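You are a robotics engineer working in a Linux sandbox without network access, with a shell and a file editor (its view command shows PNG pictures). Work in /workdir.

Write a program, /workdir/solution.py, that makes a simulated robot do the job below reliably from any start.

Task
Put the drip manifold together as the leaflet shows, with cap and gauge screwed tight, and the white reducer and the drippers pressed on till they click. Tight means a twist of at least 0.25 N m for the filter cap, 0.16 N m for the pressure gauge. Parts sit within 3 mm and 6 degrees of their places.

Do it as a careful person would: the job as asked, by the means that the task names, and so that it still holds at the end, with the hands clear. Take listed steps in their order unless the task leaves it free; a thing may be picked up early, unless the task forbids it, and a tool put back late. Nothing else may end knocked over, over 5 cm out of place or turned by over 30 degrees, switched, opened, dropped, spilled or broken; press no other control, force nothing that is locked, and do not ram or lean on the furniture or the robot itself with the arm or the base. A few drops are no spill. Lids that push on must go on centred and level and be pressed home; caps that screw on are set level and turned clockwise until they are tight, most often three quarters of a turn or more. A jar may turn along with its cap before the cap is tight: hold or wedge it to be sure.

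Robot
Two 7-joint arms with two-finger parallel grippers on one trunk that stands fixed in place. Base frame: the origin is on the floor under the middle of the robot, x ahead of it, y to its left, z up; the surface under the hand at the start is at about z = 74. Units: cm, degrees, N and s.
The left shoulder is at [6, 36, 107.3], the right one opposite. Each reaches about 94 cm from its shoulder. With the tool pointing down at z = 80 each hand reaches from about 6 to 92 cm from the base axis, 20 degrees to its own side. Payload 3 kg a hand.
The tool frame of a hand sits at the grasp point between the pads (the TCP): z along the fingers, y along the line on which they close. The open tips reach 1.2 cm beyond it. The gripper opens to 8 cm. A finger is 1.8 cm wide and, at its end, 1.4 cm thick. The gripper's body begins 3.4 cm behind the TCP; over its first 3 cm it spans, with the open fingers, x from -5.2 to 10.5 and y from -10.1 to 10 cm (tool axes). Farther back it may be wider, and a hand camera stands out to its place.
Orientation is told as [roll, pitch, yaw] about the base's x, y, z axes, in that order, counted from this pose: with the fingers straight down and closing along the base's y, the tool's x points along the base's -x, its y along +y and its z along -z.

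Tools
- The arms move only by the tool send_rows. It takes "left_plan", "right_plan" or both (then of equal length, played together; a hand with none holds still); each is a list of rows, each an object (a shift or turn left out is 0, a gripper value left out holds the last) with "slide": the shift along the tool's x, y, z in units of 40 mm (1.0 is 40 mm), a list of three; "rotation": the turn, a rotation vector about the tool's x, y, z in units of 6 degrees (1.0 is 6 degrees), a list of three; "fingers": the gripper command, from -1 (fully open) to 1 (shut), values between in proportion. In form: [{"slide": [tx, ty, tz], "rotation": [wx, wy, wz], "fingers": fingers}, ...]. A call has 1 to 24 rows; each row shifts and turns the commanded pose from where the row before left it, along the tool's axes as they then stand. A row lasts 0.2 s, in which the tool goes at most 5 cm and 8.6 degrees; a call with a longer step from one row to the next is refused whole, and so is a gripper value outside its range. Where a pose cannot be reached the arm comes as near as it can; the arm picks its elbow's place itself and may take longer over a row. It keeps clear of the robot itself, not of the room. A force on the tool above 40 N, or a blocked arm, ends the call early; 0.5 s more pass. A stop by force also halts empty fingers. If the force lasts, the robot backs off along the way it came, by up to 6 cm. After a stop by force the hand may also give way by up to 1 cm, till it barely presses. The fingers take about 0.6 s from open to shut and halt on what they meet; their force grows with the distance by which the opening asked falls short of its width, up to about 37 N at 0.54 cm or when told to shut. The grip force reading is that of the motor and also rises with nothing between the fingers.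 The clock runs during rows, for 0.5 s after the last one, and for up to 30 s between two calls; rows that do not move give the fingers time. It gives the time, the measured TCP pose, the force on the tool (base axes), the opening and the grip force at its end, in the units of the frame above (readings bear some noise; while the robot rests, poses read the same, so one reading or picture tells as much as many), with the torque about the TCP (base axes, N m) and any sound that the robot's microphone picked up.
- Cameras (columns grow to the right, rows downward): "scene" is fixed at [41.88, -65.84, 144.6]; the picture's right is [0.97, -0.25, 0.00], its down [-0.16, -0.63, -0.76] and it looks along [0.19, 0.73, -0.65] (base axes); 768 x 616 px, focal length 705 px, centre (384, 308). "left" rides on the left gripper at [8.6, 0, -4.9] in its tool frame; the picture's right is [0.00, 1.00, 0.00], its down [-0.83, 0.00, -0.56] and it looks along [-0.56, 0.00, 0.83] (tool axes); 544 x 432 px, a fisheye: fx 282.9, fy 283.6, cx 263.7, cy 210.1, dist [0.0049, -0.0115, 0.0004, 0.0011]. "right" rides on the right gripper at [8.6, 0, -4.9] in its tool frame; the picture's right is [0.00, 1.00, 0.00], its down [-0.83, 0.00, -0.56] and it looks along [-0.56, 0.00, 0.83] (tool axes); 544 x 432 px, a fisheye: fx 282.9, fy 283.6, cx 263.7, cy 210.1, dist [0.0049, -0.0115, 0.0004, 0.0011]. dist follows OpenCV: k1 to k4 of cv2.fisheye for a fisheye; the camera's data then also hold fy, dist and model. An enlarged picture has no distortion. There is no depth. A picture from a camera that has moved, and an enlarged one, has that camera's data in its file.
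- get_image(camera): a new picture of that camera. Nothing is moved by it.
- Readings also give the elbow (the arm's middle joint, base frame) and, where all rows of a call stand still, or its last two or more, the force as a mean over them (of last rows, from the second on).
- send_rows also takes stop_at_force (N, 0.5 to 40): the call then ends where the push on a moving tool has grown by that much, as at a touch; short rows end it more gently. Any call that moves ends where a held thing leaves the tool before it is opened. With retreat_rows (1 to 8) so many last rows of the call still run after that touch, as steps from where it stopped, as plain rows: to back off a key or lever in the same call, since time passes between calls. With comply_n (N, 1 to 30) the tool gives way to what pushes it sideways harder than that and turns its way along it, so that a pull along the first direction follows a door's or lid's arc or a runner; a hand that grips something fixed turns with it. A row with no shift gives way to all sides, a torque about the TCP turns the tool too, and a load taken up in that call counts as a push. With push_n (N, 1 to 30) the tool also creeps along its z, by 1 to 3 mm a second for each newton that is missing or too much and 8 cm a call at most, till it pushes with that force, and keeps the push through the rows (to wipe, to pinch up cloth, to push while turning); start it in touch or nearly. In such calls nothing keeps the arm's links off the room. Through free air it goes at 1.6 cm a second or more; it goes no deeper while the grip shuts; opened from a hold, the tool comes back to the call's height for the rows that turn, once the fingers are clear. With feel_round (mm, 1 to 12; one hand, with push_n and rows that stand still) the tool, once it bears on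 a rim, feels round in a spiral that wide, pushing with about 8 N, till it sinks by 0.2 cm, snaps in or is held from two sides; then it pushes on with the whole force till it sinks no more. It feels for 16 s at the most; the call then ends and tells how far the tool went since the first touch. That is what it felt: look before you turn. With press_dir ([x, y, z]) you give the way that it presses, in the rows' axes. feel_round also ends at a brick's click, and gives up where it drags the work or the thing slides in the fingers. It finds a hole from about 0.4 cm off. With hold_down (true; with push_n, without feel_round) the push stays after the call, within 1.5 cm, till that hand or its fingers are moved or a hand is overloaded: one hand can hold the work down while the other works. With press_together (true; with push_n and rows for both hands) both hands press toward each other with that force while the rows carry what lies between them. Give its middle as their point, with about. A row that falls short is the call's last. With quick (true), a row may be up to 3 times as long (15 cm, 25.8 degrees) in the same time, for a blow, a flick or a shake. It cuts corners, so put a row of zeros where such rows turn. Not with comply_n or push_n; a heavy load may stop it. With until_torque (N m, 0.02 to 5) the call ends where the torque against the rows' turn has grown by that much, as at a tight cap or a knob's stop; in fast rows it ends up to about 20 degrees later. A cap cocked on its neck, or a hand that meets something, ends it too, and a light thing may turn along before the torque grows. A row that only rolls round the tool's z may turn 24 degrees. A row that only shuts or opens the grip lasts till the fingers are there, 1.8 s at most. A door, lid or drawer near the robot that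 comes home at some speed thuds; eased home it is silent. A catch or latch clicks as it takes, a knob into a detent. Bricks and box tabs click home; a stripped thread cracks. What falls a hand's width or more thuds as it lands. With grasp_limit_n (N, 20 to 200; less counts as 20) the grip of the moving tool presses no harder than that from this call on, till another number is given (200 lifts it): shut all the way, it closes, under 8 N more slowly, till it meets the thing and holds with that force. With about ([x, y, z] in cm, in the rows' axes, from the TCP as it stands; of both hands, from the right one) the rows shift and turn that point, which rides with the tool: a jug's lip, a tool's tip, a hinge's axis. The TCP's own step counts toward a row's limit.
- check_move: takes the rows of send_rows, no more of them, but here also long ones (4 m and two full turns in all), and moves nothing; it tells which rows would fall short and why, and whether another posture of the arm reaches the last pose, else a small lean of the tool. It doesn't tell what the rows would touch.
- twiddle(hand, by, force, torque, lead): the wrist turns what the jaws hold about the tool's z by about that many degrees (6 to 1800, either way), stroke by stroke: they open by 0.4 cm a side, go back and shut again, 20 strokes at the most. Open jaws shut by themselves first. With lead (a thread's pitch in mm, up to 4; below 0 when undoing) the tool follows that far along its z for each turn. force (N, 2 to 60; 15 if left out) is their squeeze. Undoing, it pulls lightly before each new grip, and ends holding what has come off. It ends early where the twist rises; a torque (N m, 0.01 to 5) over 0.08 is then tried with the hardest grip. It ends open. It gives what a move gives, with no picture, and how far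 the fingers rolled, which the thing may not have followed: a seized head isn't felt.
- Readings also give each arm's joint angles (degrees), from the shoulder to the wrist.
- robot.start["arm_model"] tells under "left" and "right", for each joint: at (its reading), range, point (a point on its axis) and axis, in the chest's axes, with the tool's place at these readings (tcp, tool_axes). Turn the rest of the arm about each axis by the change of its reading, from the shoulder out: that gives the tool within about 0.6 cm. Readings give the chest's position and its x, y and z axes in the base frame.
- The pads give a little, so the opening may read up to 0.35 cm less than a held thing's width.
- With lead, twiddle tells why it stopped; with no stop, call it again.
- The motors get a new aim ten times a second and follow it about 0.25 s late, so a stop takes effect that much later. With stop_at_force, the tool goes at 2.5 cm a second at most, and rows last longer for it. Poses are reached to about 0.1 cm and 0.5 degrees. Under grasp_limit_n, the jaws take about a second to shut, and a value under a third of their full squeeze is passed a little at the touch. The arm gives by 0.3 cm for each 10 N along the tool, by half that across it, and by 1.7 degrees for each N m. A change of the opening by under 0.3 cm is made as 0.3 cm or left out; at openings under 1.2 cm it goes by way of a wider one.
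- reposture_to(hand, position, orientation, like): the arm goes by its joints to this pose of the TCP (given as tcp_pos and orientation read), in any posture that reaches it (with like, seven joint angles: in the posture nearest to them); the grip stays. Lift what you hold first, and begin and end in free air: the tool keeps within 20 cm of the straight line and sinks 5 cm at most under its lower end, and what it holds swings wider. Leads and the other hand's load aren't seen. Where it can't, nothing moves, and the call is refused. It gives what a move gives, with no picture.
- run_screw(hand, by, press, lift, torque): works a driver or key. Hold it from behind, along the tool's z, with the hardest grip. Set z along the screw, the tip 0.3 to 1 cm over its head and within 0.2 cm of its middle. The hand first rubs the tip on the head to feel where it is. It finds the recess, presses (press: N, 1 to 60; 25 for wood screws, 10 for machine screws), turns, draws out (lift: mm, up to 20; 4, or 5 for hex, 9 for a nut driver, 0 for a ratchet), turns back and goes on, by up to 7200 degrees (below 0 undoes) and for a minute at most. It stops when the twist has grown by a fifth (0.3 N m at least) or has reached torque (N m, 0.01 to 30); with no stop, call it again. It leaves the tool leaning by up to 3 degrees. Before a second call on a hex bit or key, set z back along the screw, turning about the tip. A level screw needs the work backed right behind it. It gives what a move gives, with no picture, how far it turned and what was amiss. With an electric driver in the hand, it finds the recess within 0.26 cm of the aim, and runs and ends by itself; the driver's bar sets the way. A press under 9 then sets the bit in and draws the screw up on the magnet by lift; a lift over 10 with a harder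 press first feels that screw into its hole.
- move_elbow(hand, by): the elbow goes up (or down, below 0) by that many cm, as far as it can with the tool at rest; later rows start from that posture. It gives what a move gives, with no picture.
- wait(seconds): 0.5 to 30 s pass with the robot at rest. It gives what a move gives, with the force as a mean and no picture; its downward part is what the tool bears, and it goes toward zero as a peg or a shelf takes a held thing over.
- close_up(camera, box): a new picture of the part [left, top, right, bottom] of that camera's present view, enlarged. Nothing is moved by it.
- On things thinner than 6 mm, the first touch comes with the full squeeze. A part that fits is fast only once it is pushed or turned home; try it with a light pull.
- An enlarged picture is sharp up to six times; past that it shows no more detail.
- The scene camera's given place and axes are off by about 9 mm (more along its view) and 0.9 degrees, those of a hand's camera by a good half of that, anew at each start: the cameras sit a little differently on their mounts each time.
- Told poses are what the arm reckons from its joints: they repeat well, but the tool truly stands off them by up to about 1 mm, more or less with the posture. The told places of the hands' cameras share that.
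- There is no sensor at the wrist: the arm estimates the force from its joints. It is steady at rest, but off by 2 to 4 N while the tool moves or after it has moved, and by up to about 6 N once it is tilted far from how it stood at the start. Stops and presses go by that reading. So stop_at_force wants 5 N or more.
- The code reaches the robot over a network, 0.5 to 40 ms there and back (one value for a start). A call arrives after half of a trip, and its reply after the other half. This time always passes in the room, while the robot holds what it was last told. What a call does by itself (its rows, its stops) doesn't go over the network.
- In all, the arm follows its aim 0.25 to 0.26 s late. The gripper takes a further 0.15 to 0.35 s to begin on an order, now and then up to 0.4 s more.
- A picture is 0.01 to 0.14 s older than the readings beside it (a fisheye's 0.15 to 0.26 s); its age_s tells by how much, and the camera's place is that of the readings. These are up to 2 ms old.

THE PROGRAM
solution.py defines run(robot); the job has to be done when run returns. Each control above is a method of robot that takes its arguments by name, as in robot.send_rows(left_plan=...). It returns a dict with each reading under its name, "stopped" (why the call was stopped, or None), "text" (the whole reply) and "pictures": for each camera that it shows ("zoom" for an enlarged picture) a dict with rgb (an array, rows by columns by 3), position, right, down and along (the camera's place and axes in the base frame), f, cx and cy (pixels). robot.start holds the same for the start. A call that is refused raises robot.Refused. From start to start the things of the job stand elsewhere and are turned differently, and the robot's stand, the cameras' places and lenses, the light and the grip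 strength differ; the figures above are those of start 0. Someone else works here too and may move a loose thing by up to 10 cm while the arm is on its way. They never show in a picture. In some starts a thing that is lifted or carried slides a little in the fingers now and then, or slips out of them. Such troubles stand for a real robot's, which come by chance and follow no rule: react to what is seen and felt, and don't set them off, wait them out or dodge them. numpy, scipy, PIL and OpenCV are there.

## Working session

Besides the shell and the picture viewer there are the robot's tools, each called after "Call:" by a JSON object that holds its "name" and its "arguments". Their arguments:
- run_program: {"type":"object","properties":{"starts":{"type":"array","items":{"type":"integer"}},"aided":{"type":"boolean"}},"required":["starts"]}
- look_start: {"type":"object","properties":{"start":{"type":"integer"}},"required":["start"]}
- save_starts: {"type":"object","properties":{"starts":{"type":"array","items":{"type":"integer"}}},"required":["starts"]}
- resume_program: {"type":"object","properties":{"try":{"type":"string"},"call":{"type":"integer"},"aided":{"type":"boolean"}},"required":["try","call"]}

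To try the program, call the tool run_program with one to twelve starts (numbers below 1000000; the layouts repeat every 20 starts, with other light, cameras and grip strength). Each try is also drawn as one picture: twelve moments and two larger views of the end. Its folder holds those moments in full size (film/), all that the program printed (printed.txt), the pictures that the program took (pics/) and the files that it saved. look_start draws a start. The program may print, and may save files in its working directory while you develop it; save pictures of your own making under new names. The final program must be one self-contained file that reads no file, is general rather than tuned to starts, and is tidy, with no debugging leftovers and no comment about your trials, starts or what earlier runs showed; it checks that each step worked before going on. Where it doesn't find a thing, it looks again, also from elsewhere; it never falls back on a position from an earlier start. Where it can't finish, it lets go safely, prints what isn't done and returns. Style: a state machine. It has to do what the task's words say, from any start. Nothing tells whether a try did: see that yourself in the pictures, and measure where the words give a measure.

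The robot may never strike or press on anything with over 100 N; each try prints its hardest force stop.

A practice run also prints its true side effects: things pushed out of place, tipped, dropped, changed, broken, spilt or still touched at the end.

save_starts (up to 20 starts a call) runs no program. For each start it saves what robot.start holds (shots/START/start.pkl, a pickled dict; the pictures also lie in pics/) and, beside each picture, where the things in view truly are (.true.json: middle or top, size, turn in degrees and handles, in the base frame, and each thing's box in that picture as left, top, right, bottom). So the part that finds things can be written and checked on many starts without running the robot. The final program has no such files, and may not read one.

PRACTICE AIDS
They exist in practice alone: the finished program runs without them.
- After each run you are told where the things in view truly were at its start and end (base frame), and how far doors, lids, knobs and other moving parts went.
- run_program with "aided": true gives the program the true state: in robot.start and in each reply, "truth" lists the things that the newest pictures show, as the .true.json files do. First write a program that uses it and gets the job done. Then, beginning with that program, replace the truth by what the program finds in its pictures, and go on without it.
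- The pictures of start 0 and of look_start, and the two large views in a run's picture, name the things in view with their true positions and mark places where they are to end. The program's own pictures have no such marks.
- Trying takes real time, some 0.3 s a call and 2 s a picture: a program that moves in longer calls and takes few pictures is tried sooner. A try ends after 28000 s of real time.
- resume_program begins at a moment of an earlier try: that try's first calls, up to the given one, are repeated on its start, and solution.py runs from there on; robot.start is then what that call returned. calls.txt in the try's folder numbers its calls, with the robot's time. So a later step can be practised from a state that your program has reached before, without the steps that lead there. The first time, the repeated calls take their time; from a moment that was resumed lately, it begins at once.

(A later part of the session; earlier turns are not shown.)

```bash
cd /workdir && cat src/50_things.py dev.py mk.py exp/hook.py
```

```text
# ---------------------------------------------------------------- the things on the table, and finding them

WORK_AREA = ((64.0, 0.0), (40.0, 64.0))
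SURE = 0.67
Rest = namedtuple("Rest", "height rise top radius")
Grips = namedtuple("Grips", "hold handle waist")


class Kind:
    """A round part: its sections as (colour, profile), the ways in which it can rest, and where it is gripped.

    A rest tells the height of the middle, how far the axis rises (degrees), and the height and the radius
    of the patch of colour by which the part is spotted; the usual rest comes first. The grips are places on
    the axis: hold, to fit it; handle, to pass it on; waist, to move it while it lies.
    """

    def __init__(self, name, colour, sections, rests, grips, bore=0.0):
        self.name, self.colour, self.rests, self.grips, self.bore = name, colour, rests, grips, bore
        self.shape = Shape([Piece(lathe(profile), paint) for paint, profile in sections])
        self.shaded = Shape([Piece(points, "any" if paint in (None, "white") else paint)
                             for points, paint in self.shape.pieces])
        self.drums = [(max(r for r, _ in profile), profile[0][1], profile[-1][1]) for _, profile in sections]
        self.cores = {paint: [] for paint, _ in sections if paint}
        for (paint, _), (radius, low, high) in zip(sections, self.drums):
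            for z in (0.8 * low + 0.2 * high, 0.2 * low + 0.8 * high) if paint else ():
                self.cores[paint] += list(ring_points(0.55 * radius + 0.45 * bore, z, count=6))
        self.skin = np.vstack([ring_points(radius, z, count=24) for radius, low, high in self.drums
                               for z in np.linspace(low, high, math.ceil((high - low) / 0.45) + 1)])

    def solids(self, frame):
        return [Cylinder(frame, *drum) for drum in self.drums]

    def box(self, frame, margin):
        return frame(corners(self.skin.min(0) - margin, self.skin.max(0) + margin))


def dripper_kind(colour):
    sections = [[(0.31, -1.93), (0.39, -1.78), (0.39, -0.65)], [(1.0, -0.65), (1.0, 0.66), (0.87, 0.78)],
                [(0.25, 0.78), (0.25, 1.44)], [(0.33, 1.44), (0.215, 1.95)]]
    return Kind(colour + " dripper", colour, [(colour, profile) for profile in sections],
                [Rest(1.0, 0, 1.1, 0.9), Rest(0.85, 16, 1.0, 0.9)], Grips(0.68, -1.72, 0.05))


RED, GREEN, YELLOW = map(dripper_kind, ("red", "green", "yellow"))
FILTER = Kind("filter", "blue",
              [("blue", [(1.35, -3.01), (1.35, -2.28)]), (None, [(1.3, -2.28), (1.3, 2.25)]),
               ("blue", [(1.35, 2.25), (1.35, 3.01)])],
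              [Rest(3.01, 90, 5.8, 1.1)], Grips(2.7, -1.0, 0.0))
SEAL = Kind("seal", "red", [("red", [(2.475, -0.22), (2.475, 0.22)])],
            [Rest(2.22, 90, 2.3, 2.45), Rest(0.22, 90, 0.3, 2.45)], Grips(0.8, None, None), bore=1.92)
CAP = Kind("cap", "blue", [("blue", [(2.5, -1.94), (2.5, 1.44), (2.12, 1.94)])],
           [Rest(1.94, 90, 3.0, 2.0)], Grips(0.7, -1.75, 0.0))
GAUGE = Kind("gauge", "white",
             [(None, [(1.0, -1.6), (1.0, 0.0)]), (None, [(2.08, 0.0), (2.08, 1.42), (1.9, 1.54)]),
              ("white", [(1.92, 1.54), (1.92, 1.56)])],
             [Rest(1.6, 90, 3.15, 1.6)], Grips(1.0, -1.35, 0.7))
REDUCER = Kind("reducer", "white",
               [("white", [(1.6, -3.5), (1.6, -1.15)]), ("white", [(1.4, -1.15), (1.4, 1.11), (1.0, 1.51)]),
                ("yellow", [(0.76, 1.51), (0.76, 3.54)])],
               [Rest(1.45, -2.5, 1.7, 1.3)], Grips(0.6, -2.4, -0.1))


def manifold_solids(frame):
    drums = [(x, y, 1.0, SOCKET_TOP) for x, y, _ in SOCKETS]
    drums += [(0, STUD_Y, 1.2, 5.4), (0, STUD_Y, 0.5, 6.3), (0, HOUSING_Y, 2.45, 6.45), (0, HOUSING_Y, 1.8, 8.1),
              (0, NIPPLE_Y, 1.6, 5.0), (0, NIPPLE_Y, 0.75, 6.9)]
    return [Box(frame, (-5, -7.2, 0), (5, 24.8, 1.0)), Box(frame, (-3.8, -6.1, 0), (3.8, 6.1, 4.3)),
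            Box(frame, (-1.4, 6, 0), (1.4, NIPPLE_Y, 4.0)),
            *(Cylinder(frame.slid((x, y, 0)), radius, 0, top) for x, y, radius, top in drums)]


class Slab:
    """A box of one colour that stands on the table, told by the face that shows: rack, stand or leaflet."""

    def __init__(self, name, colour, face, half, depth, area):
        self.name, self.colour, self.face, self.area = name, colour, face, area
        self.low, self.high = (-half[0], -half[1], -depth), (*half, 0)
        self.shape = Shape([Piece(face(corners(self.low, self.high)), colour)])
        self.inner, self.outer = (face(self.border(np.add(half, grow))) for grow in (-1.0, 1.2))

    @staticmethod
    def border(half):
        along = np.linspace(-0.85, 0.85, 6)
        return np.array([spot for t in along for side in (1, -1) for spot in ((t, side, 0), (side, t, 0))]) * (*half, 0)

    def solid(self, frame):
        return Box(frame @ self.face, self.low, self.high)

    def find(self, views, manifold):
        """Its frame, looked for in its area round the manifold, or None."""
        places = manifold(level_grid(*self.area, 1.0, 0).reshape(-1, 3))
        best, guess = 0.1, None
        for yaw in yaw_of(manifold) + np.arange(-16, 17, 4):
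            points = places[:, None] + np.vstack([self.inner, self.outer]) @ turn(EZ, yaw).T
            total, weight = 0, 1e-3
            for view in views:
                uv = view.project(points)
                seen = ((uv > 0) & (uv < view.size)).all(-1)
                total, weight = total + seen * np.clip(view.sample(self.colour, uv) - 0.4, 0, 1), weight + seen
            inner, outer = np.split(total / weight, 2, axis=1)
            score = (inner - outer).mean(1)
            if score.max() > best:
                best, guess = score.max(), flat_frame(*places[score.argmax()], yaw)
        return guess and self.refit(guess, views, (2.0, 1.4, 1.0, 0.6, 0.4, 0.3))

    def refit(self, guess, views, reaches):
        def frame(x):
            return guess @ flat_frame(x[0], x[1], 0, x[2])

        return frame(fit(self.shape, lambda x, view: view.camera.local(frame(x)(self.shape.points)), np.zeros(3),
                         np.array([1, 1, 3]) * reaches[0], views, reaches).x)


RACK = Slab("rack", "warm", Frame((0, 0, 2.0)), (4.5, 7.8), 2.0, ((-4, -24), (12, 12)))
STAND = Slab("seal's stand", "warm", Frame((0, 0, 0.7)), (3.0, 6.2), 0.7, ((-12, 32), (12, 14)))
LEAFLET = Slab("leaflet", "white", Frame((7.5, 0, 13.2), turn(EY, -60)), (15.0, 21.0), 0.3, ((16, 8), (11, 22)))


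def layer(views, grid, colour):
    """What most views show of a colour on a level grid: from -1 to 1, and -1 where none sees."""
    stack = []
    for view in views:
        coarse = grid[2::4, 2::4]
        seen = view.shows(coarse.reshape(-1, 3)).reshape(coarse.shape[:2]).astype(np.uint8)
        if seen.any():
            values = np.clip(2 * view.sample(colour, view.project(grid)) - 1.8, -1, 1)
            stack.append(np.where(cv2.resize(seen, grid.shape[1::-1], interpolation=cv2.INTER_NEAREST), values, 9))
    stack = np.sort(stack + [np.full(grid.shape[:2], 9.0)], axis=0)
    count = (stack < 9).sum(0)[None]
    middle = sum(np.take_along_axis(stack, k, 0)[0] for k in (np.maximum(count - 1, 0) // 2, count // 2)) / 2
    return np.where(count[0] > 0, middle, -1).astype(np.float32)


def spots_of(kind, rest, views, area):
    """Places where the part's colour shows at the height of this rest, the clearest first."""
    pitch = 0.3
    grid = level_grid(*area, pitch, TABLE + rest.top)
    radii = np.linalg.norm(level_grid((0, 0), (rest.radius,) * 2, pitch, 0), axis=-1)
    disc = (radii <= rest.radius) & (radii >= kind.bore)
    score = cv2.filter2D(layer(views, grid, kind.colour), -1, (disc / disc.sum()).astype(np.float32))
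    score = cv2.GaussianBlur(score, (0, 0), 0.6)
    peaks = (score >= cv2.dilate(score, np.ones((9, 9)))) & (score > -0.3)
    spots = []
    for spot in grid[peaks][np.argsort(-score[peaks])][:300]:
        if all(np.linalg.norm(spot - other) > 1.2 for other in spots):
            spots.append(spot)
    return spots


def nearest_views(views, point, count):
    showing = [view for view in views if view.shows(point + corners((-1, -1, 0), (1, 1, 1))).sum() >= 3]
    return sorted(showing, key=lambda view: np.linalg.norm(view.camera.p - point) / view.f[0])[:count]


def locate(shape, guess, views, shifts, turns, reaches):
    """Fit a shape, beginning at a guessed frame: (support, frame).

    shifts (three vectors) and turns (two, in degrees) tell which ways and how far the guess may be off.
    """
    def frame(x):
        return Frame(guess.p + x[:3] @ shifts, spin(x[3:] @ turns) @ guess.R)

    found = fit(shape, lambda x, view: view.camera.local(frame(x)(shape.points)), np.zeros(5), np.ones(5),
                views, reaches)
    return found.support, frame(found.x)


def locate_resting(kind, guess, views, slip, reaches, give=1.0):
    """Fit a part that rests on something; give scales how far its height and its rise may change."""
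    level = unit(np.cross(EZ, guess.axis) + 1e-6 * EX)
    lying = abs(guess.axis[2]) < 0.98
    turns = np.array([np.cross(guess.axis, level) * (25 * slip if lying else give), level * give * (4 if lying else 1)])
    return locate(kind.shape, guess, views, np.diag([slip, slip, give * (0.12 if lying else 0.03)]), turns, reaches)


def colour_met(kind, frames, views, paint):
    """For each frame, given as places and axes: how well the views show the part's colour there."""
    places, axes = frames
    points = np.stack([places[:, None] + np.array(kind.cores[paint]) @ R.T for R in axes])
    points = points.reshape(-1, len(kind.cores[paint]), 3)
    score = sum(np.clip(view.sample(paint, view.project(points)), 0, 1.3).mean(1) for view in views)
    return score.reshape(len(axes), len(places)) / len(views)


def resting_guesses(kind, rest, spot, views):
    """The frames near a spot in which the part's colour is best met: either way round if it lies."""
    places = level_grid(spot[:2], (1.5, 1.5), 0.3, TABLE + rest.height).reshape(-1, 3)
    axes = [turn(EZ, yaw) @ turn(EY, 90 - rest.rise) for yaw in (range(0, 360, 10) if abs(rest.rise) < 90 else [0])]
    score = colour_met(kind, (places, axes), views, kind.colour)
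    first = score.max(1).argmax()
    return [Frame(places[score[i] >= score[i].max() - 0.02].mean(0), axes[i])
            for i in {first, (first + len(axes) // 2) % len(axes)}]


def find_parts(kind, rests, views, fixed, area):
    """The parts of a kind that rest in the area, clear of what is fixed, as (support, frame), the surest first."""
    found = []
    for rest in rests:
        for spot in [spot for spot in spots_of(kind, rest, views, area) if room(spot, fixed) > 0.25][:10]:
            near = nearest_views(views, spot, 4)
            for guess in resting_guesses(kind, rest, spot, near) if near else ():
                found.append(locate_resting(kind, guess, near, 0.6, (0.6, 0.4, 0.3, 0.2, 0.15)))
    parts = []
    for support, frame in sorted(found, key=lambda f: -f[0]):
        if support > SURE and room(frame(kind.skin), fixed) > -0.5:
            if all(np.linalg.norm(frame.p - other.p) > 1.8 for _, other in parts):
                parts.append((support, frame))
    return parts


def find_in_hand(kind, held, view):
    """Where a held part is, in the tool's frame: it may have slid along the pads and turned between them."""
    tool, expected = view.tool, view.tool @ held
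    guesses = [expected]
    paint = "yellow" if kind is REDUCER else kind.colour
    if paint != "white":
        places = expected.p + level_grid((0, 0), (1.2, 1.2), 0.15, 0).reshape(-1, 3) @ tool.R.T[[0, 2, 1]]
        axes = [turn(tool.R[:, 1], degrees) @ expected.R for degrees in range(-30, 31, 6)]
        score = colour_met(kind, (places, axes), [view], paint)
        for i in {2, 5, 8, score.max(1).argmax()}:
            guesses.append(Frame(places[score[i] >= score[i].max() - 0.02].mean(0), axes[i]))
    else:
        guesses += [expected.moved(tool.R @ (x, 0, z)) for x in (-0.5, 0, 0.5) for z in (-0.5, 0, 0.5) if x or z]
    shifts = tool.R.T * np.array([[0.4], [0.04], [0.4]])
    turns = np.array([8 * tool.R[:, 1], unit(np.cross(tool.R[:, 1], expected.axis) + 1e-6 * EX)])
    fits = [locate(kind.shaded, guess, [view], shifts, turns, (0.4, 0.3, 0.2, 0.1, 0.06, 0.04)) for guess in guesses]
    log('  in hand fits', [round(s, 2) for s, f in fits])  #DEV
    support, frame = max([(fits[0][0] + 0.03, fits[0][1])] + fits[1:], key=lambda f: f[0])
    return support, tool.inverse() @ frame


class Part:
    def __init__(self, kind, frame, fresh=True):
        self.kind, self.frame, self.fresh = kind, frame, fresh

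    def solids(self):
        return self.kind.solids(self.frame)


class Bench:
    """What is known to be on the table."""

    def __init__(self, needed):
        self.needed = Counter(needed)
        self.manifold, self.slabs = None, {}
        self.loose, self.fitted = [], []
        self.fallen = set()

    def fixed(self):
        solids = manifold_solids(self.manifold) + [slab.solid(frame) for slab, frame in self.slabs.items()]
        if LEAFLET in self.slabs:
            sheet = self.slabs[LEAFLET]
            solids += [Box(sheet @ LEAFLET.face, (-15, -21, -3), (13, 21, 0)), Box(sheet, (3.5, -21, 0), (19, 21, 5))]
        return solids + [solid for part in self.fitted for solid in part.solids()]

    def solids(self, but=None):
        solids = self.fixed() + [solid for part in self.loose if part is not but for solid in part.solids()]
        if STAND in self.slabs:
            post, peg = (self.slabs[STAND].slid((0, y, 0)) for y in (3.2, -4.4))
            solids += [Cylinder(post, 2.2, 0, 2.0), Cylinder(post, 1.85, 0, 2.38), Cylinder(peg, 0.4, 0, 1.7)]
        return solids

    def of_kind(self, kind):
        return [part for part in self.loose if part.kind is kind]

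    def find_slabs(self, views):
        views = [view.screened(view.screens + manifold_solids(self.manifold)) for view in views]
        found = {slab: slab.find(views, self.manifold) for slab in (RACK, STAND, LEAFLET)}
        self.slabs.update({slab: frame for slab, frame in found.items() if frame})

    def find_loose(self, views, area=WORK_AREA):
        """Take the parts that the views show in the area; others stay where they were, but are not fresh."""
        fixed = self.fixed()
        views = [view.screened(view.screens + fixed) for view in views]
        missing, loose = self.needed - Counter(part.kind for part in self.fitted), []
        for kind, count in missing.items():
            rests = kind.rests if kind in self.fallen or kind is SEAL else kind.rests[:1]
            found = find_parts(kind, rests, views, fixed, area)[:count]
            if found: log('  found', kind.name, *['%.2f %s %s' % (s, f.p, f.axis) for s, f in found])  #DEV
            old = [Part(kind, part.frame, False) for part in self.of_kind(kind)
                   if all(np.linalg.norm(part.frame.p - frame.p) > 1.8 for _, frame in found)]
            old.sort(key=lambda part: -np.linalg.norm(part.frame.p[:2] - area[0]))
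            loose += ([Part(kind, frame) for _, frame in found] + old)[:count]
        self.loose = loose


import pickle, glob, json, sys, numpy as np, cv2
from mont import mont
np.set_printoptions(precision=3, suppress=True, linewidth=200)
for f in sorted(glob.glob('/workdir/src/[0-9]*.py')): exec(compile(open(f).read(),f,'exec'))
def draw(view,shape,q,im=None,col=(255,0,255),k=1):
    if im is None: im=cv2.resize(np.clip(view.rgb,0,255).astype(np.uint8),None,fx=k,fy=k,interpolation=cv2.INTER_CUBIC)
    uv=view.pixels(q)
    for c,a,b,t,n in shape.outline(uv,3):
        P=q[a]*(1-t)+q[b]*t
        if not len(P): continue
        ok=view.shows(view.camera(P))
        for (u,v),o in zip((view.pixels(P)+0.5)*k-0.5,ok):
            if abs(u)<5000 and abs(v)<5000: cv2.circle(im,(int(round(u*16)),int(round(v*16))),int(max(10,np.ptp(uv,axis=0).max()*k*16/300)),col if o else (0,255,255),-1,cv2.LINE_AA,4)
    return im
def crop(im,uv,pad=20,size=384):
    lo=uv.min(0)-pad;hi=uv.max(0)+pad;c=(lo+hi)/2;s=(hi-lo).max()/size
    M=np.array([[s,0,c[0]-s*size/2],[0,s,c[1]-s*size/2]])
    return cv2.warpAffine(im,M,(size,size),flags=cv2.INTER_LINEAR|cv2.WARP_INVERSE_MAP)
def shots(run):
    S=pickle.load(open(f'/workdir/runs/{run}/shots.pkl','rb'))
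    return S
def mkview(s,hand=None,screens=True):
    p=dict(s); p['rgb']=cv2.imdecode(s['png'],1)
    h=None
    if s['cam']!='scene':
        h=hand or Hand(s['cam'],1 if s['cam']=='left' else -1)
        if hand is None: h.mount=Frame(*s['mount']); h.gain=s['gain']
        a,b,w=s['poses'][s['cam']]; h.pose=Frame(a,b); h.width=w
    v=View(p,h,[Box(Frame(a,b),-h_,h_) for a,b,h_ in s['screens']] if screens else [])
    v.poses={h:Frame(a,b) for h,(a,b,w) in s['poses'].items()}; v.widths={h:w for h,(a,b,w) in s['poses'].items()}; v.cam=s['cam']; v.who=s['who']
    return v
def truth(start):
    T={}
    for c in ['scene','left','right']:
        for t in json.load(open(f'/workdir/shots/{start%20}/pics/000_{c}.true.json'))['things']: T[(t['name'],tuple(t['centre']))]=t
    return list(T.values())
def hands_for(start):
    import os
    run='007_start%d'%start if start<10 else '008_start%d'%start
    C=pickle.load(open(f'/workdir/runs/{run}/calib.pkl','rb')); H={}
    for n,(p,R,mp,mR,g) in C.items():
        h=Hand(n,1 if n=='left' else -1); h.mount=Frame(p,R); h.manifold=Frame(mp,mR); h.gain=g; H[n]=h
    return H,run
import sys,pickle,glob
# mk.py exp_file : builds solution.py with saved calibrations keyed on the start pose
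import json
cal={}
for s in range(20):
    run='007_start%d'%s if s<10 else '008_start%d'%s
    C=pickle.load(open(f'/workdir/runs/{run}/calib.pkl','rb'))
    st=pickle.load(open(f'/workdir/shots/{s}/start.pkl','rb'))
    cal[round(st['pictures']['scene']['f'],2),round(st['pictures']['scene']['position'][0],1)]=(s,{n:[x.tolist() for x in v] for n,v in C.items()})
src=''.join(open(f).read() for f in sorted(glob.glob('/workdir/src/[1-5]*.py'))+['exp/hook.py','exp/tools.py',sys.argv[1]])
src+='\nCAL=%r\n'%cal+'''
def load_cal(rig):
    p=rig.robot.start['pictures']['scene']; s,C=CAL[round(p['f'],2),round(p['position'][0],1)]
    for h in rig.hands:
        a=C[h.name]; h.mount=Frame(a[0],a[1]); h.manifold=Frame(a[2],a[3]); h.gain=np.array(a[4])
    return s
'''
open('/workdir/solution.py','w').write(src); print(len(cal))
import pickle, time
np.set_printoptions(precision=2, suppress=True, linewidth=200)
SHOTS = []
_view = Rig.view
def _saving(self, hand, picture, screens=()):
    v = _view(self, hand, picture, screens)
    import sys
    f = sys._getframe(1); names = []
    while f and len(names) < 5: names.append(f.f_code.co_name); f = f.f_back
    ok, png = cv2.imencode('.png', picture['rgb'])
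    SHOTS.append(dict({k: x for k, x in picture.items() if k != 'rgb'}, png=png, cam=hand.name if hand else 'scene', who=names, mount=(hand.mount.p, hand.mount.R) if hand else None,
                      gain=hand.gain if hand else np.ones(3), poses={h.name: (h.pose.p, h.pose.R, h.width) for h in self.hands}, screens=[(s.frame.p, s.frame.R, s.half) for s in v.screens], time=LAST.get('time')))
    return v
Rig.view = _saving
LAST = {}
_read = Rig.read
def _reading(self, reply):
    LAST.clear(); LAST.update(reply)
    return _read(self, reply)
Rig.read = _reading
def dump(): pickle.dump(SHOTS, open('shots.pkl', 'wb'))
def say(h, tag=''):
    r = LAST; h = h.name
    extra = {k: v for k, v in r.items() if not k.startswith(('left_', 'right_', 'chest', 'left j', 'right j', 'stops so', 'stopped in')) and k not in ('text', 'time', 'truth', 'pictures', 'arm_model') and v}
    print(tag, 't', r['time'], r[h + '_tcp_pos'], r[h + '_orientation'], 'F', r[h + '_force'], 'M', r[h + '_moment'], 'w', r[h + '_grip_width'], r[h + '_gripper_force'], extra or '')
```

```bash
cd /workdir && cat exp/e3.py exp/e7.py exp/e5.py exp/tools.py; cat t9.py t7.py show.py mont.py
```

```text
def run(robot):
    rig = Rig(robot); views = []
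    for h in rig.hands:
        h.gain = colour_gain(View(robot.start['pictures'][h.name], h))
        views.append(rig.view(h, robot.start['pictures'][h.name]))
    rig.view(None, robot.start['pictures']['scene'])
    for x, y, z, yaw, tilt in [(56, 17, 108, 0, 12), (52, 42, 106, 0, 18), (73, 40, 106, -25, 0)]:
        rig.send({h: rig.plan(h, [Frame((x, y * h.side, z), aim(yaw * h.side, tilt))]) + [{}] * 2 for h in rig.hands})
        views += [rig.look(h) for h in rig.hands]
    rig.send({h: rig.plan(h, [h.park]) for h in rig.hands})
    found = [match_sockets(v, (70, -5), (18, 30), range(-12, 13, 4), 0.2) for v in views]
    man = max(found, key=lambda f: f[0])[1]
    for h in rig.hands:
        marks = []
        target = man((0, 0, SOCKET_TOP)); b = h.bearing(target)
        for yaw, tilt, dist in [(-60, 5, 24), (0, 18, 24), (60, 5, 24)]:
            for k in range(30):
                pose = facing(target, b + yaw * (1 - k / 40), tilt - k, dist + k * 0.5)
                if h.reaches(pose, 1.5) and pose.p[2] > 91: break
            rig.move(h, pose, rest=3)
            v = rig.zoom(h, man(corners((-5, -7, 5.9), (5, 7, 5.9)))); m = socket_marks(v, man); marks += m
            if yaw: rig.look(h)
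        mount, man, err = solve_mount(marks, [], man)
        pads = pad_marks([v for v in views if v.hand is h], mount)
        h.mount, h.manifold, err = solve_mount(marks, pads, man); man = h.manifold
        print(len(marks), len(pads), man.p, round(yaw_of(man), 2), round(err, 3), end=' ')
        rig.move(h, h.park)
    pickle.dump({h.name: (h.mount.p, h.mount.R, h.manifold.p, h.manifold.R, h.gain) for h in rig.hands}, open('calib.pkl', 'wb'))
    dump()
def run(robot):
    rig = Rig(robot); L, R = rig.hands
    try: go(rig, L, R)
    finally: dump()
def close_find(rig, h, p, kinds, fixed):
    rig.move(h, facing(np.array(p), h.bearing(p), 15, 22), rest=2)
    v = rig.zoom(h, np.array(p) + corners((-4, -4, -1), (4, 4, 2)), fixed)
    found = [(s, k, f) for k in kinds for s, f in find_parts(k, [v], fixed, (p[:2], (3, 3)))]
    s, k, f = max(found, key=lambda t: t[0])
    f, s = locate(k, f, [v], (.2, .05, 5, 3), (.15, .1, .06, .04))
    print('found', k.name, f.p, f.axis, round(s, 2)); return k, f
def lying(f):
    y = unit(np.cross(EZ, f.axis)); return Frame(f.p, np.c_[np.cross(y, f.axis), y, f.axis])
def in_hand(rig, h, k, f, tag, spread=(.2, .2, 5, 5)):
    v = rig.zoom(h, f(corners((-2, -2, -k.size), (2, 2, k.size))))
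    g, s = locate(k, f, [v], spread, (.4, .3, .2, .1, .06, .04))
    print(tag, 'shift', f.local(g.p), 'axis', (g.axis @ f.R), round(s, 2)); return g

def transfer(rig, A_, B_, k, f, ha, hb, wa, wb, depth):
    f = lying(f); pose = f @ Frame((0, 0, ha), aim(0, -90)); pose.p[2] = depth
    print('twist', A_.twist(pose)); s = A_.side
    rig.move(A_, pose.moved((0, 0, 14)), pose.moved((0, 0, 4))); rig.grip(A_, wa)
    rig.move(A_, pose, step=0.7, rest=2, stop_at_force=8); say(A_, 'down')
    rig.grip(A_, 0, grasp_limit_n=200); say(A_, 'grip')
    held = A_.pose.inverse() @ f
    rig.move(A_, pose.moved((0, 0, 14)))
    A = Frame((48, 0, 84.5), aim(-90 * s, -45))
    rig.move(A_, A.moved((0, 0, 5)), A, rest=2); say(A_, 'A')
    f = A_.pose @ held
    B = Frame(f((0, 0, hb)), aim(90 * s, -45))
    rig.move(B_, B.slid((0, 0, -16)).moved((0, 0, 4)), B.slid((0, 0, -5.5)), rest=2); rig.grip(B_, wb)
    in_hand(rig, A_, k, f, 'by A')
    f = in_hand(rig, B_, k, f, 'by B')
    z = -f.axis; y = unit(B.R[:, 1] - z * (z @ B.R[:, 1]))
    B = Frame(f((0, 0, hb)), np.c_[np.cross(y, z), y, z])
    rig.move(B_, B.slid((0, 0, -2.5)), B, step=0.7, rest=2, stop_at_force=8); say(B_, 'at B')
    rig.grip(B_, 0, grasp_limit_n=200); say(B_, 'B grip'); say(A_, 'A')
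    rig.grip(A_, wa); held = B_.pose.inverse() @ f
    rig.move(A_, A_.pose.slid((0, 0, -5)), rest=2)
    in_hand(rig, A_, k, B_.pose @ held, 'B holds, by A')
    in_hand(rig, B_, k, B_.pose @ held, 'B holds, by B')
    rig.move(A_, A_.pose.slid((0, 0, -12)), A_.park)
    return held
def steps(rig, h, goal, n, d=0.25):
    for j in range(n):
        r = rig.send({h: [{'slide': [0, 0, d / 4]}, {}, {}, {}]}); say(h, 'step %.2f' % (h.pose.p[2] - goal.p[2]))
        if r['stopped'] or r.get('heard'): print(r['text'][:600]); break
def go(rig, L, R):
    st = load_cal(rig); fixed = manifold_solids(L.manifold)
    T = {t['name']: t['centre'] for t in rig.robot.start['truth']}
    P = sorted([t['centre'] for t in rig.robot.start['truth'] if t['name'] == 'dripper'], key=lambda c: np.hypot(c[0] - 6, c[1] - 36))
    rig.move(R, R.park)
    k, f = close_find(rig, L, T['pressure gauge'], [GAUGE], fixed)
    rig.move(L, at(*f.p[:2], 86)); rig.grip(L, 6); rig.move(L, at(*f.p[:2], 76.3), step=1.5, rest=2)
    rig.grip(L, 0, grasp_limit_n=200); say(L, 'gauge'); held = L.pose.inverse() @ f
    s = L.manifold((0, STUD_Y, 0)); s[2] = 74
    rig.move(L, at(*f.p[:2], 88), at(s[0], s[1], 88, -45), at(s[0], s[1], 83.2, -45), rest=2); scene_zoom(rig, s + (0, 0, 7), 4)
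    in_hand(rig, L, k, L.pose @ held, 'gauge in hand')
    r = rig.move(L, at(s[0], s[1], 81.0, -45), step=0.3, rest=2, stop_at_force=6); say(L, 'set'); scene_zoom(rig, s + (0, 0, 7), 4)
    for i in range(16):
        z = L.pose.p[2]
        r = rig.send({L: [{'rotation': [0, 0, 1.5]}] * 10}, push_n=5, until_torque=0.3); say(L, 'turn %d' % i)
        if r['stopped']: print(r['text'][:500]); break
        z = L.pose.p[2]; rig.grip(L, 5.2); rig.move(L, at(s[0], s[1], z, -45), sweep=8, rest=2); rig.grip(L, 0)
    rig.grip(L, 5.5); rig.move(L, L.pose.moved((0, 0, 10)), rest=2); scene_zoom(rig, s + (0, 0, 7), 4)
    in_hand(rig, L, k, Frame(s + (0, 0, 7)), 'gauge on', (.1, .5, 2, 2))
    rig.move(L, L.park)
    k, f = close_find(rig, R, T['pressure reducer'], [REDUCER], fixed)
    held = transfer(rig, R, L, k, f, -2.4, 0.6, 4.6, 4.4, 75.5)
    s = L.manifold((0, NIPPLE_Y, 5.0)); goal = Frame(s + (0, 0, 3.5 + 0.6), aim(-90))
    rig.move(L, L.pose.moved((0, 0, 11)), goal.moved((0, 0, 12)), goal.moved((0, 0, 3.0)), rest=2)
    in_hand(rig, L, k, L.pose @ held, 'over nipple'); scene_zoom(rig, s + (0, 0, 2), 4)
    rig.move(L, goal.moved((0, 0, -0.5)), step=0.3, rest=2, stop_at_force=6); say(L, 'touch %.2f' % (L.pose.p[2] - goal.p[2])); scene_zoom(rig, s + (0, 0, 2), 4)
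    steps(rig, L, goal, 8, 0.15); scene_zoom(rig, s + (0, 0, 2), 4)
    rig.grip(L, 4.4); rig.move(L, goal.moved((0, 0, 8)), rest=2); in_hand(rig, L, k, Frame(s + (0, 0, 3.5)), 'seated')
    rig.move(L, goal.moved((0, 0, 14)))
    for i, p in enumerate(P[:2]):
        k, f = close_find(rig, L, p, [RED, GREEN, YELLOW], fixed)
        if abs(L.twist(lying(f) @ Frame((0, 0, -1.75), aim(0, -90)))) > 150: continue
        held = transfer(rig, L, R, k, f, -1.75, 0.65, 2.8, 3.2, 75.36)
        s = R.manifold(SOCKETS[3 + i]); goal = Frame(s + (0, 0, 0.65 + 0.65), aim(0))
        rig.move(R, R.pose.moved((0, 0, 9)), goal.moved((0, 0, 12)), goal.moved((0, 0, 2.0)), rest=2)
        rig.move(R, goal.moved((0, 0, -0.5)), step=0.3, rest=2, stop_at_force=6); say(R, 'touch %.2f' % (R.pose.p[2] - goal.p[2]))
        if i == 0: steps(rig, R, goal, 8, 0.15)
        else:
            r = rig.send({R: [{}] * 10}, push_n=25); say(R, 'push %.2f' % (R.pose.p[2] - goal.p[2])); print(r['text'][:600])
        scene_zoom(rig, s, 3)
        rig.grip(R, 2.8); rig.move(R, goal.moved((0, 0, 6)), rest=2)
        in_hand(rig, R, k, Frame(s + (0, 0, 0.65)), 'seated')
        rig.move(R, goal.moved((0, 0, 14)), R.park)
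def run(robot):
    rig = Rig(robot); L, R = rig.hands
    try: go(rig, L, R)
    finally: dump()
RING = Shape([Piece(lathe([(2.475, -.22), (2.475, .22)]), 'red')])
def brief(tag, r): print(tag, 't', r['time'], r['left_tcp_pos'], 'w', r['left_grip_width'], r['left_gripper_force'], (r['stopped'] or '')[28:70], r.get('heard', ''))
def ringfit(rig, L, c, zs, sz, tag, screens=()):
    v = rig.zoom(L, c + corners((-3.5, -3.5, -2), (3.5, 3.5, 2)), screens)
    pl = lambda x, v: v.camera.local(RING.points @ spin((x[3], x[4], 0)).T + x[:3] + c)
    fs = [fit(RING, pl, (0, 0, k, 0, 0), (.5, .5, sz, sz * 30, sz * 30), [v], (.8, .6, .4, .3, .2, .1, .05)) for k in zs]
    f = max(fs, key=lambda f: f.support)
    print(tag, 'ring', f.x, round(f.support, 2)); return c + f.x[:3]
def go(rig, L, R):
    load_cal(rig)
    T = {t['name']: t['centre'] for t in rig.robot.start['truth']}
    F, S = T['mesh filter'][:2], T['rubber seal'][:2]
    H = L.manifold((0, HOUSING_Y, 0)); H[2] = 74
    rig.move(R, R.park)
    sz = lambda: scene_zoom(rig, H + (0, 0, 8), 3.5)
    rig.move(L, at(*F, 90)); rig.grip(L, 5)
    rig.move(L, at(*F, 80.0), rest=2)
    r = rig.grip(L, 0, grasp_limit_n=20)
    rig.move(L, at(*F, 92), at(H[0], H[1], 89.5), rest=2); rig.move(L, at(H[0], H[1], 89))
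    r = rig.move(L, at(H[0], H[1], 84.1), step=0.5, rest=2, stop_at_force=6)
    rig.grip(L, 6.0)
    rig.move(L, at(H[0], H[1], 92), at(*S, 90), at(*S, 79)); rig.move(L, at(*S, 76.1), rest=2)
    brief('grip', rig.grip(L, 4.86))
    P = (S[0] - 6.2, S[1])
    way = [at(*S, 77.2), at(*S, 78.2), at(S[0] - 2.5, S[1], 78.2), at(S[0] - 5, S[1], 78), at(*P, 77.3), at(*P, 76), at(*P, 75.35)]
    for k in range(4):
        r = rig.send({L: rows_along(L.order, way)}); brief('hop', r)
        if not r['stopped']: break
        near = int(np.argmin([np.linalg.norm(w.p - L.pose.p) for w in way])); way = way[min(near + (L.pose.p[2] > 77.9), len(way) - 1):]
    rig.grip(L, 6.0); rig.move(L, at(*P, 82), rest=2); rig.grip(L, 1.3)
    c = ringfit(rig, L, np.array([*P, 74.22]), [0], 0.01, 'table')
    rig.move(L, at(c[0], c[1] + 2.1, 76.5)); rig.move(L, at(c[0], c[1] + 2.1, 75.24), step=0.4, rest=2)
    brief('wall', rig.grip(L, 0, grasp_limit_n=20))
    brief('lift', rig.move(L, at(c[0], c[1] + 2.1, 88), at(H[0], H[1] + 2.1, 88), step=2.5, rest=2))
    c = ringfit(rig, L, L.pose((0, -2.1, 1)), [0], 0.1, 'in hand')
    d = L.pose.p - c
    goal = at(*(H + (0, 0, 10.35) + d)); goal.p[2] = max(goal.p[2], 85.3)
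    rig.move(L, goal, step=0.7, rest=2); print(L.pose.p - goal.p)
    ringfit(rig, L, H + (0, 0, 10.35), [0], 0.1, 'above'); sz()
    rig.grip(L, 1.6); rig.wait(0.5); sz()
    rig.move(L, at(H[0], H[1], 89)); rig.grip(L, 6)
    ringfit(rig, L, H, [6.65, 7.5, 8.3], 0.3, 'end', [Cylinder(Frame(H), 1.2, 8, 10)])
def settle(rig, h, goal, tag='', n=3, tol=0.03):
    for i in range(n):
        err = goal.p - h.pose.p
        ang = np.degrees(np.linalg.norm(Rotation.from_matrix(h.pose.R.T @ goal.R).as_rotvec()))
        print('  settle', tag, i, np.round(err, 3), round(ang, 2))
        if np.linalg.norm(err) < tol and ang < 0.3: break
        rig.move(h, goal, rest=2)
def at(x, y, z, yaw=0, tilt=0): return Frame((x, y, z), aim(yaw, tilt))
def snap(rig, h, pts=None, scene=None):
    if pts is not None: rig.zoom(h, pts)
    else: rig.look(h)
def scene_zoom(rig, p, r=5):
    v = View(rig.robot.start['pictures']['scene']) if 'scene' in rig.robot.start.get('pictures', {}) else None
    uv = v.project(np.array(p) + corners((-r, -r, -r), (r, r, r)))
    lo, hi = uv.min(0), uv.max(0)
    rig.view(None, rig.robot.close_up(camera='scene', box=[*map(float, np.maximum(lo, 0)), *map(float, np.minimum(hi, (767, 615)))])['pictures']['zoom'])
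def side_look(rig, h, target, yaw, dist=22, tilt=35):
    pose = facing(np.array(target), yaw, tilt, dist)
    rig.move(h, pose, rest=2)
from dev import *
import time
KINDS={'mesh filter':[FILTER],'rubber seal':[SEAL],'filter cap':[CAP],'pressure gauge':[GAUGE],'pressure reducer':[REDUCER],'dripper':[RED,GREEN,YELLOW]}
for s in map(int,sys.argv[1:]):
    H,run=hands_for(s); S=shots(run); man=H['left'].manifold
    V=[mkview(x,H.get(x['cam'])) for x in S]
    V=[v for v in V if v.lens is not None]
    for v in V: v.screens+=manifold_solids(man)
    t=time.time()
    W=V[2:8]
    F={k:k.find(W,man) for k in (RACK,STAND,LEAFLET)}
    for v in V: v.screens+=[k.solid(f) for k,f in F.items()]
    fixed=manifold_solids(man)+[k.solid(f) for k,f in F.items()]+[Box(F[LEAFLET],(0,-21,0),(19,21,2))]
    T=truth(s); line=[]
    for name,kinds in KINDS.items():
        P=np.array([t['centre'] for t in T if t['name']==name])
        for k in kinds:
            found=find_parts(k,V,fixed); n=2 if name=='dripper' else 1
            out=[]
            for i,(sup,f) in enumerate(found):
                d=np.linalg.norm(P-f.p,axis=1).min()
                out.append(('%.2f'%sup if d<0.5 else 'X%.2f(%d,%d;%.1f)'%(sup,*f.p[:2],d)))
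            line.append(k.name[:3]+' '+','.join(out)+(' MISSING' if sum(o[0]!='X' for o in out[:n])<n else ''))
    print(s,'leaf %.2f'%LEAFLET.score,F[LEAFLET].p[:2].round(1),' | '.join(line),round(time.time()-t,1),flush=True)
from dev import *
out=[]
for s in map(int,sys.argv[1:]):
    H,run=hands_for(s); S=shots(run)
    V=[mkview(x,H.get(x['cam'])) for x in S]
    V=[v for v in V if v.lens is not None]
    g=level_grid((68,0),(34,58),0.15,75.0)[::-1,::-1]
    stack=[]
    for v in V:
        uv=v.project(g).astype(np.float32)
        im=cv2.remap(v.rgb,uv,None,cv2.INTER_LINEAR)
        ok=v.shows(g.reshape(-1,3)).reshape(g.shape[:2])
        im[~ok]=np.nan; stack.append(im)
    im=np.nan_to_num(np.nanmedian(np.array(stack),0))
    im=np.clip(im,0,255).astype(np.uint8)
    cv2.putText(im,str(s),(5,25),0,0.9,(255,255,255),2)
    cv2.imwrite(f'v/top{s}.png',im[...,::-1]); out.append(f'v/top{s}.png')
    print(s,len(V))
import subprocess
subprocess.run(['python3','mont.py','v/m.png','2','1']+out)
from dev import *
# show.py run out cols size idx... : montage of the recorded pictures
run,out,cols,size=sys.argv[1],sys.argv[2],int(sys.argv[3]),int(sys.argv[4])
S=shots(run); idx=[]
for a in sys.argv[5:]:
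    if '-' in a[1:]: lo,hi=a.split('-'); idx+=range(int(lo),min(int(hi)+1,len(S)))
    else: idx.append(int(a)%len(S))
ims=[]
for i in idx or range(len(S)):
    im=cv2.imdecode(S[i]['png'],1); k=size/max(im.shape[:2]); im=cv2.resize(im,None,fx=k,fy=k,interpolation=cv2.INTER_AREA)
    c=np.zeros((size,size,3),np.uint8); c[:im.shape[0],:im.shape[1]]=im[:size,:size]
    cv2.putText(c,f"{i} {S[i]['cam'][0]} {S[i]['who'][1]}",(3,14),0,0.45,(255,0,255),1); ims.append(c)
mont(ims,out,cols,1); print(len(S))
import sys
from PIL import Image
def mont(files,out,cols=2,scale=1.0):
    ims=[Image.open(f).convert('RGB') if isinstance(f,str) else (Image.fromarray(f) if not isinstance(f,Image.Image) else f) for f in files]
    if scale!=1: ims=[i.resize((int(i.width*scale),int(i.height*scale)),Image.LANCZOS) for i in ims]
    w=max(i.width for i in ims);h=max(i.height for i in ims)
    rows=(len(ims)+cols-1)//cols
    m=Image.new('RGB',(w*cols,h*rows))
    for k,i in enumerate(ims): m.paste(i,((k%cols)*w,(k//cols)*h))
    m.save(out)
if __name__=='__main__':
    mont(sys.argv[4:],sys.argv[1],int(sys.argv[2]),float(sys.argv[3]))
```

View /workdir/start0/pics/000_scene.png

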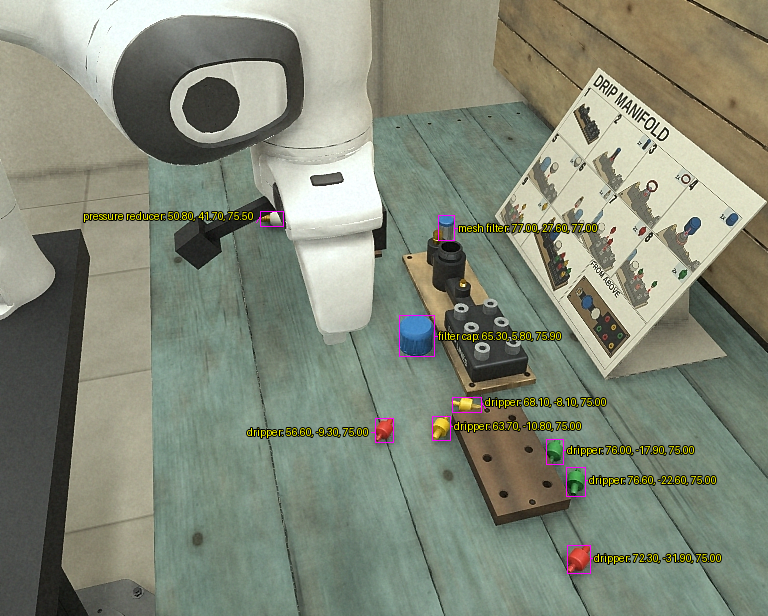

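```bash
cd /workdir && ls v | head -50 && python3 mont.py v/m.png 3 0.75 v/top0.png v/top3.png v/top5.png v/top7.png v/top14.png v/top15.png
```

```text
a.png
a.txt
b.png
b.txt
m.png
m14.pkl
scenes0.png
scenes1.png
scenes2.png
scenes3.png
scenes4.png
top0.png
top1.png
top15.png
top3.png
top5.png
top7.pngTraceback (most recent call last):
  File "/workdir/mont.py", line 12, in <module>
    mont(sys.argv[4:],sys.argv[1],int(sys.argv[2]),float(sys.argv[3]))
    ~~~~^^^^^^^^^^^^^^^^^^^^^^^^^^^^^^^^^^^^^^^^^^^^^^^^^^^^^^^^^^^^^^
  File "/workdir/mont.py", line 4, in mont
    ims=[Image.open(f).convert('RGB') if isinstance(f,str) else (Image.fromarray(f) if not isinstance(f,Image.Image) else f) for f in files]
         ~~~~~~~~~~^^^
    fp = builtins.open(filename, "rb")
FileNotFoundError: [Errno 2] No such file or directory: 'v/top14.png'
```

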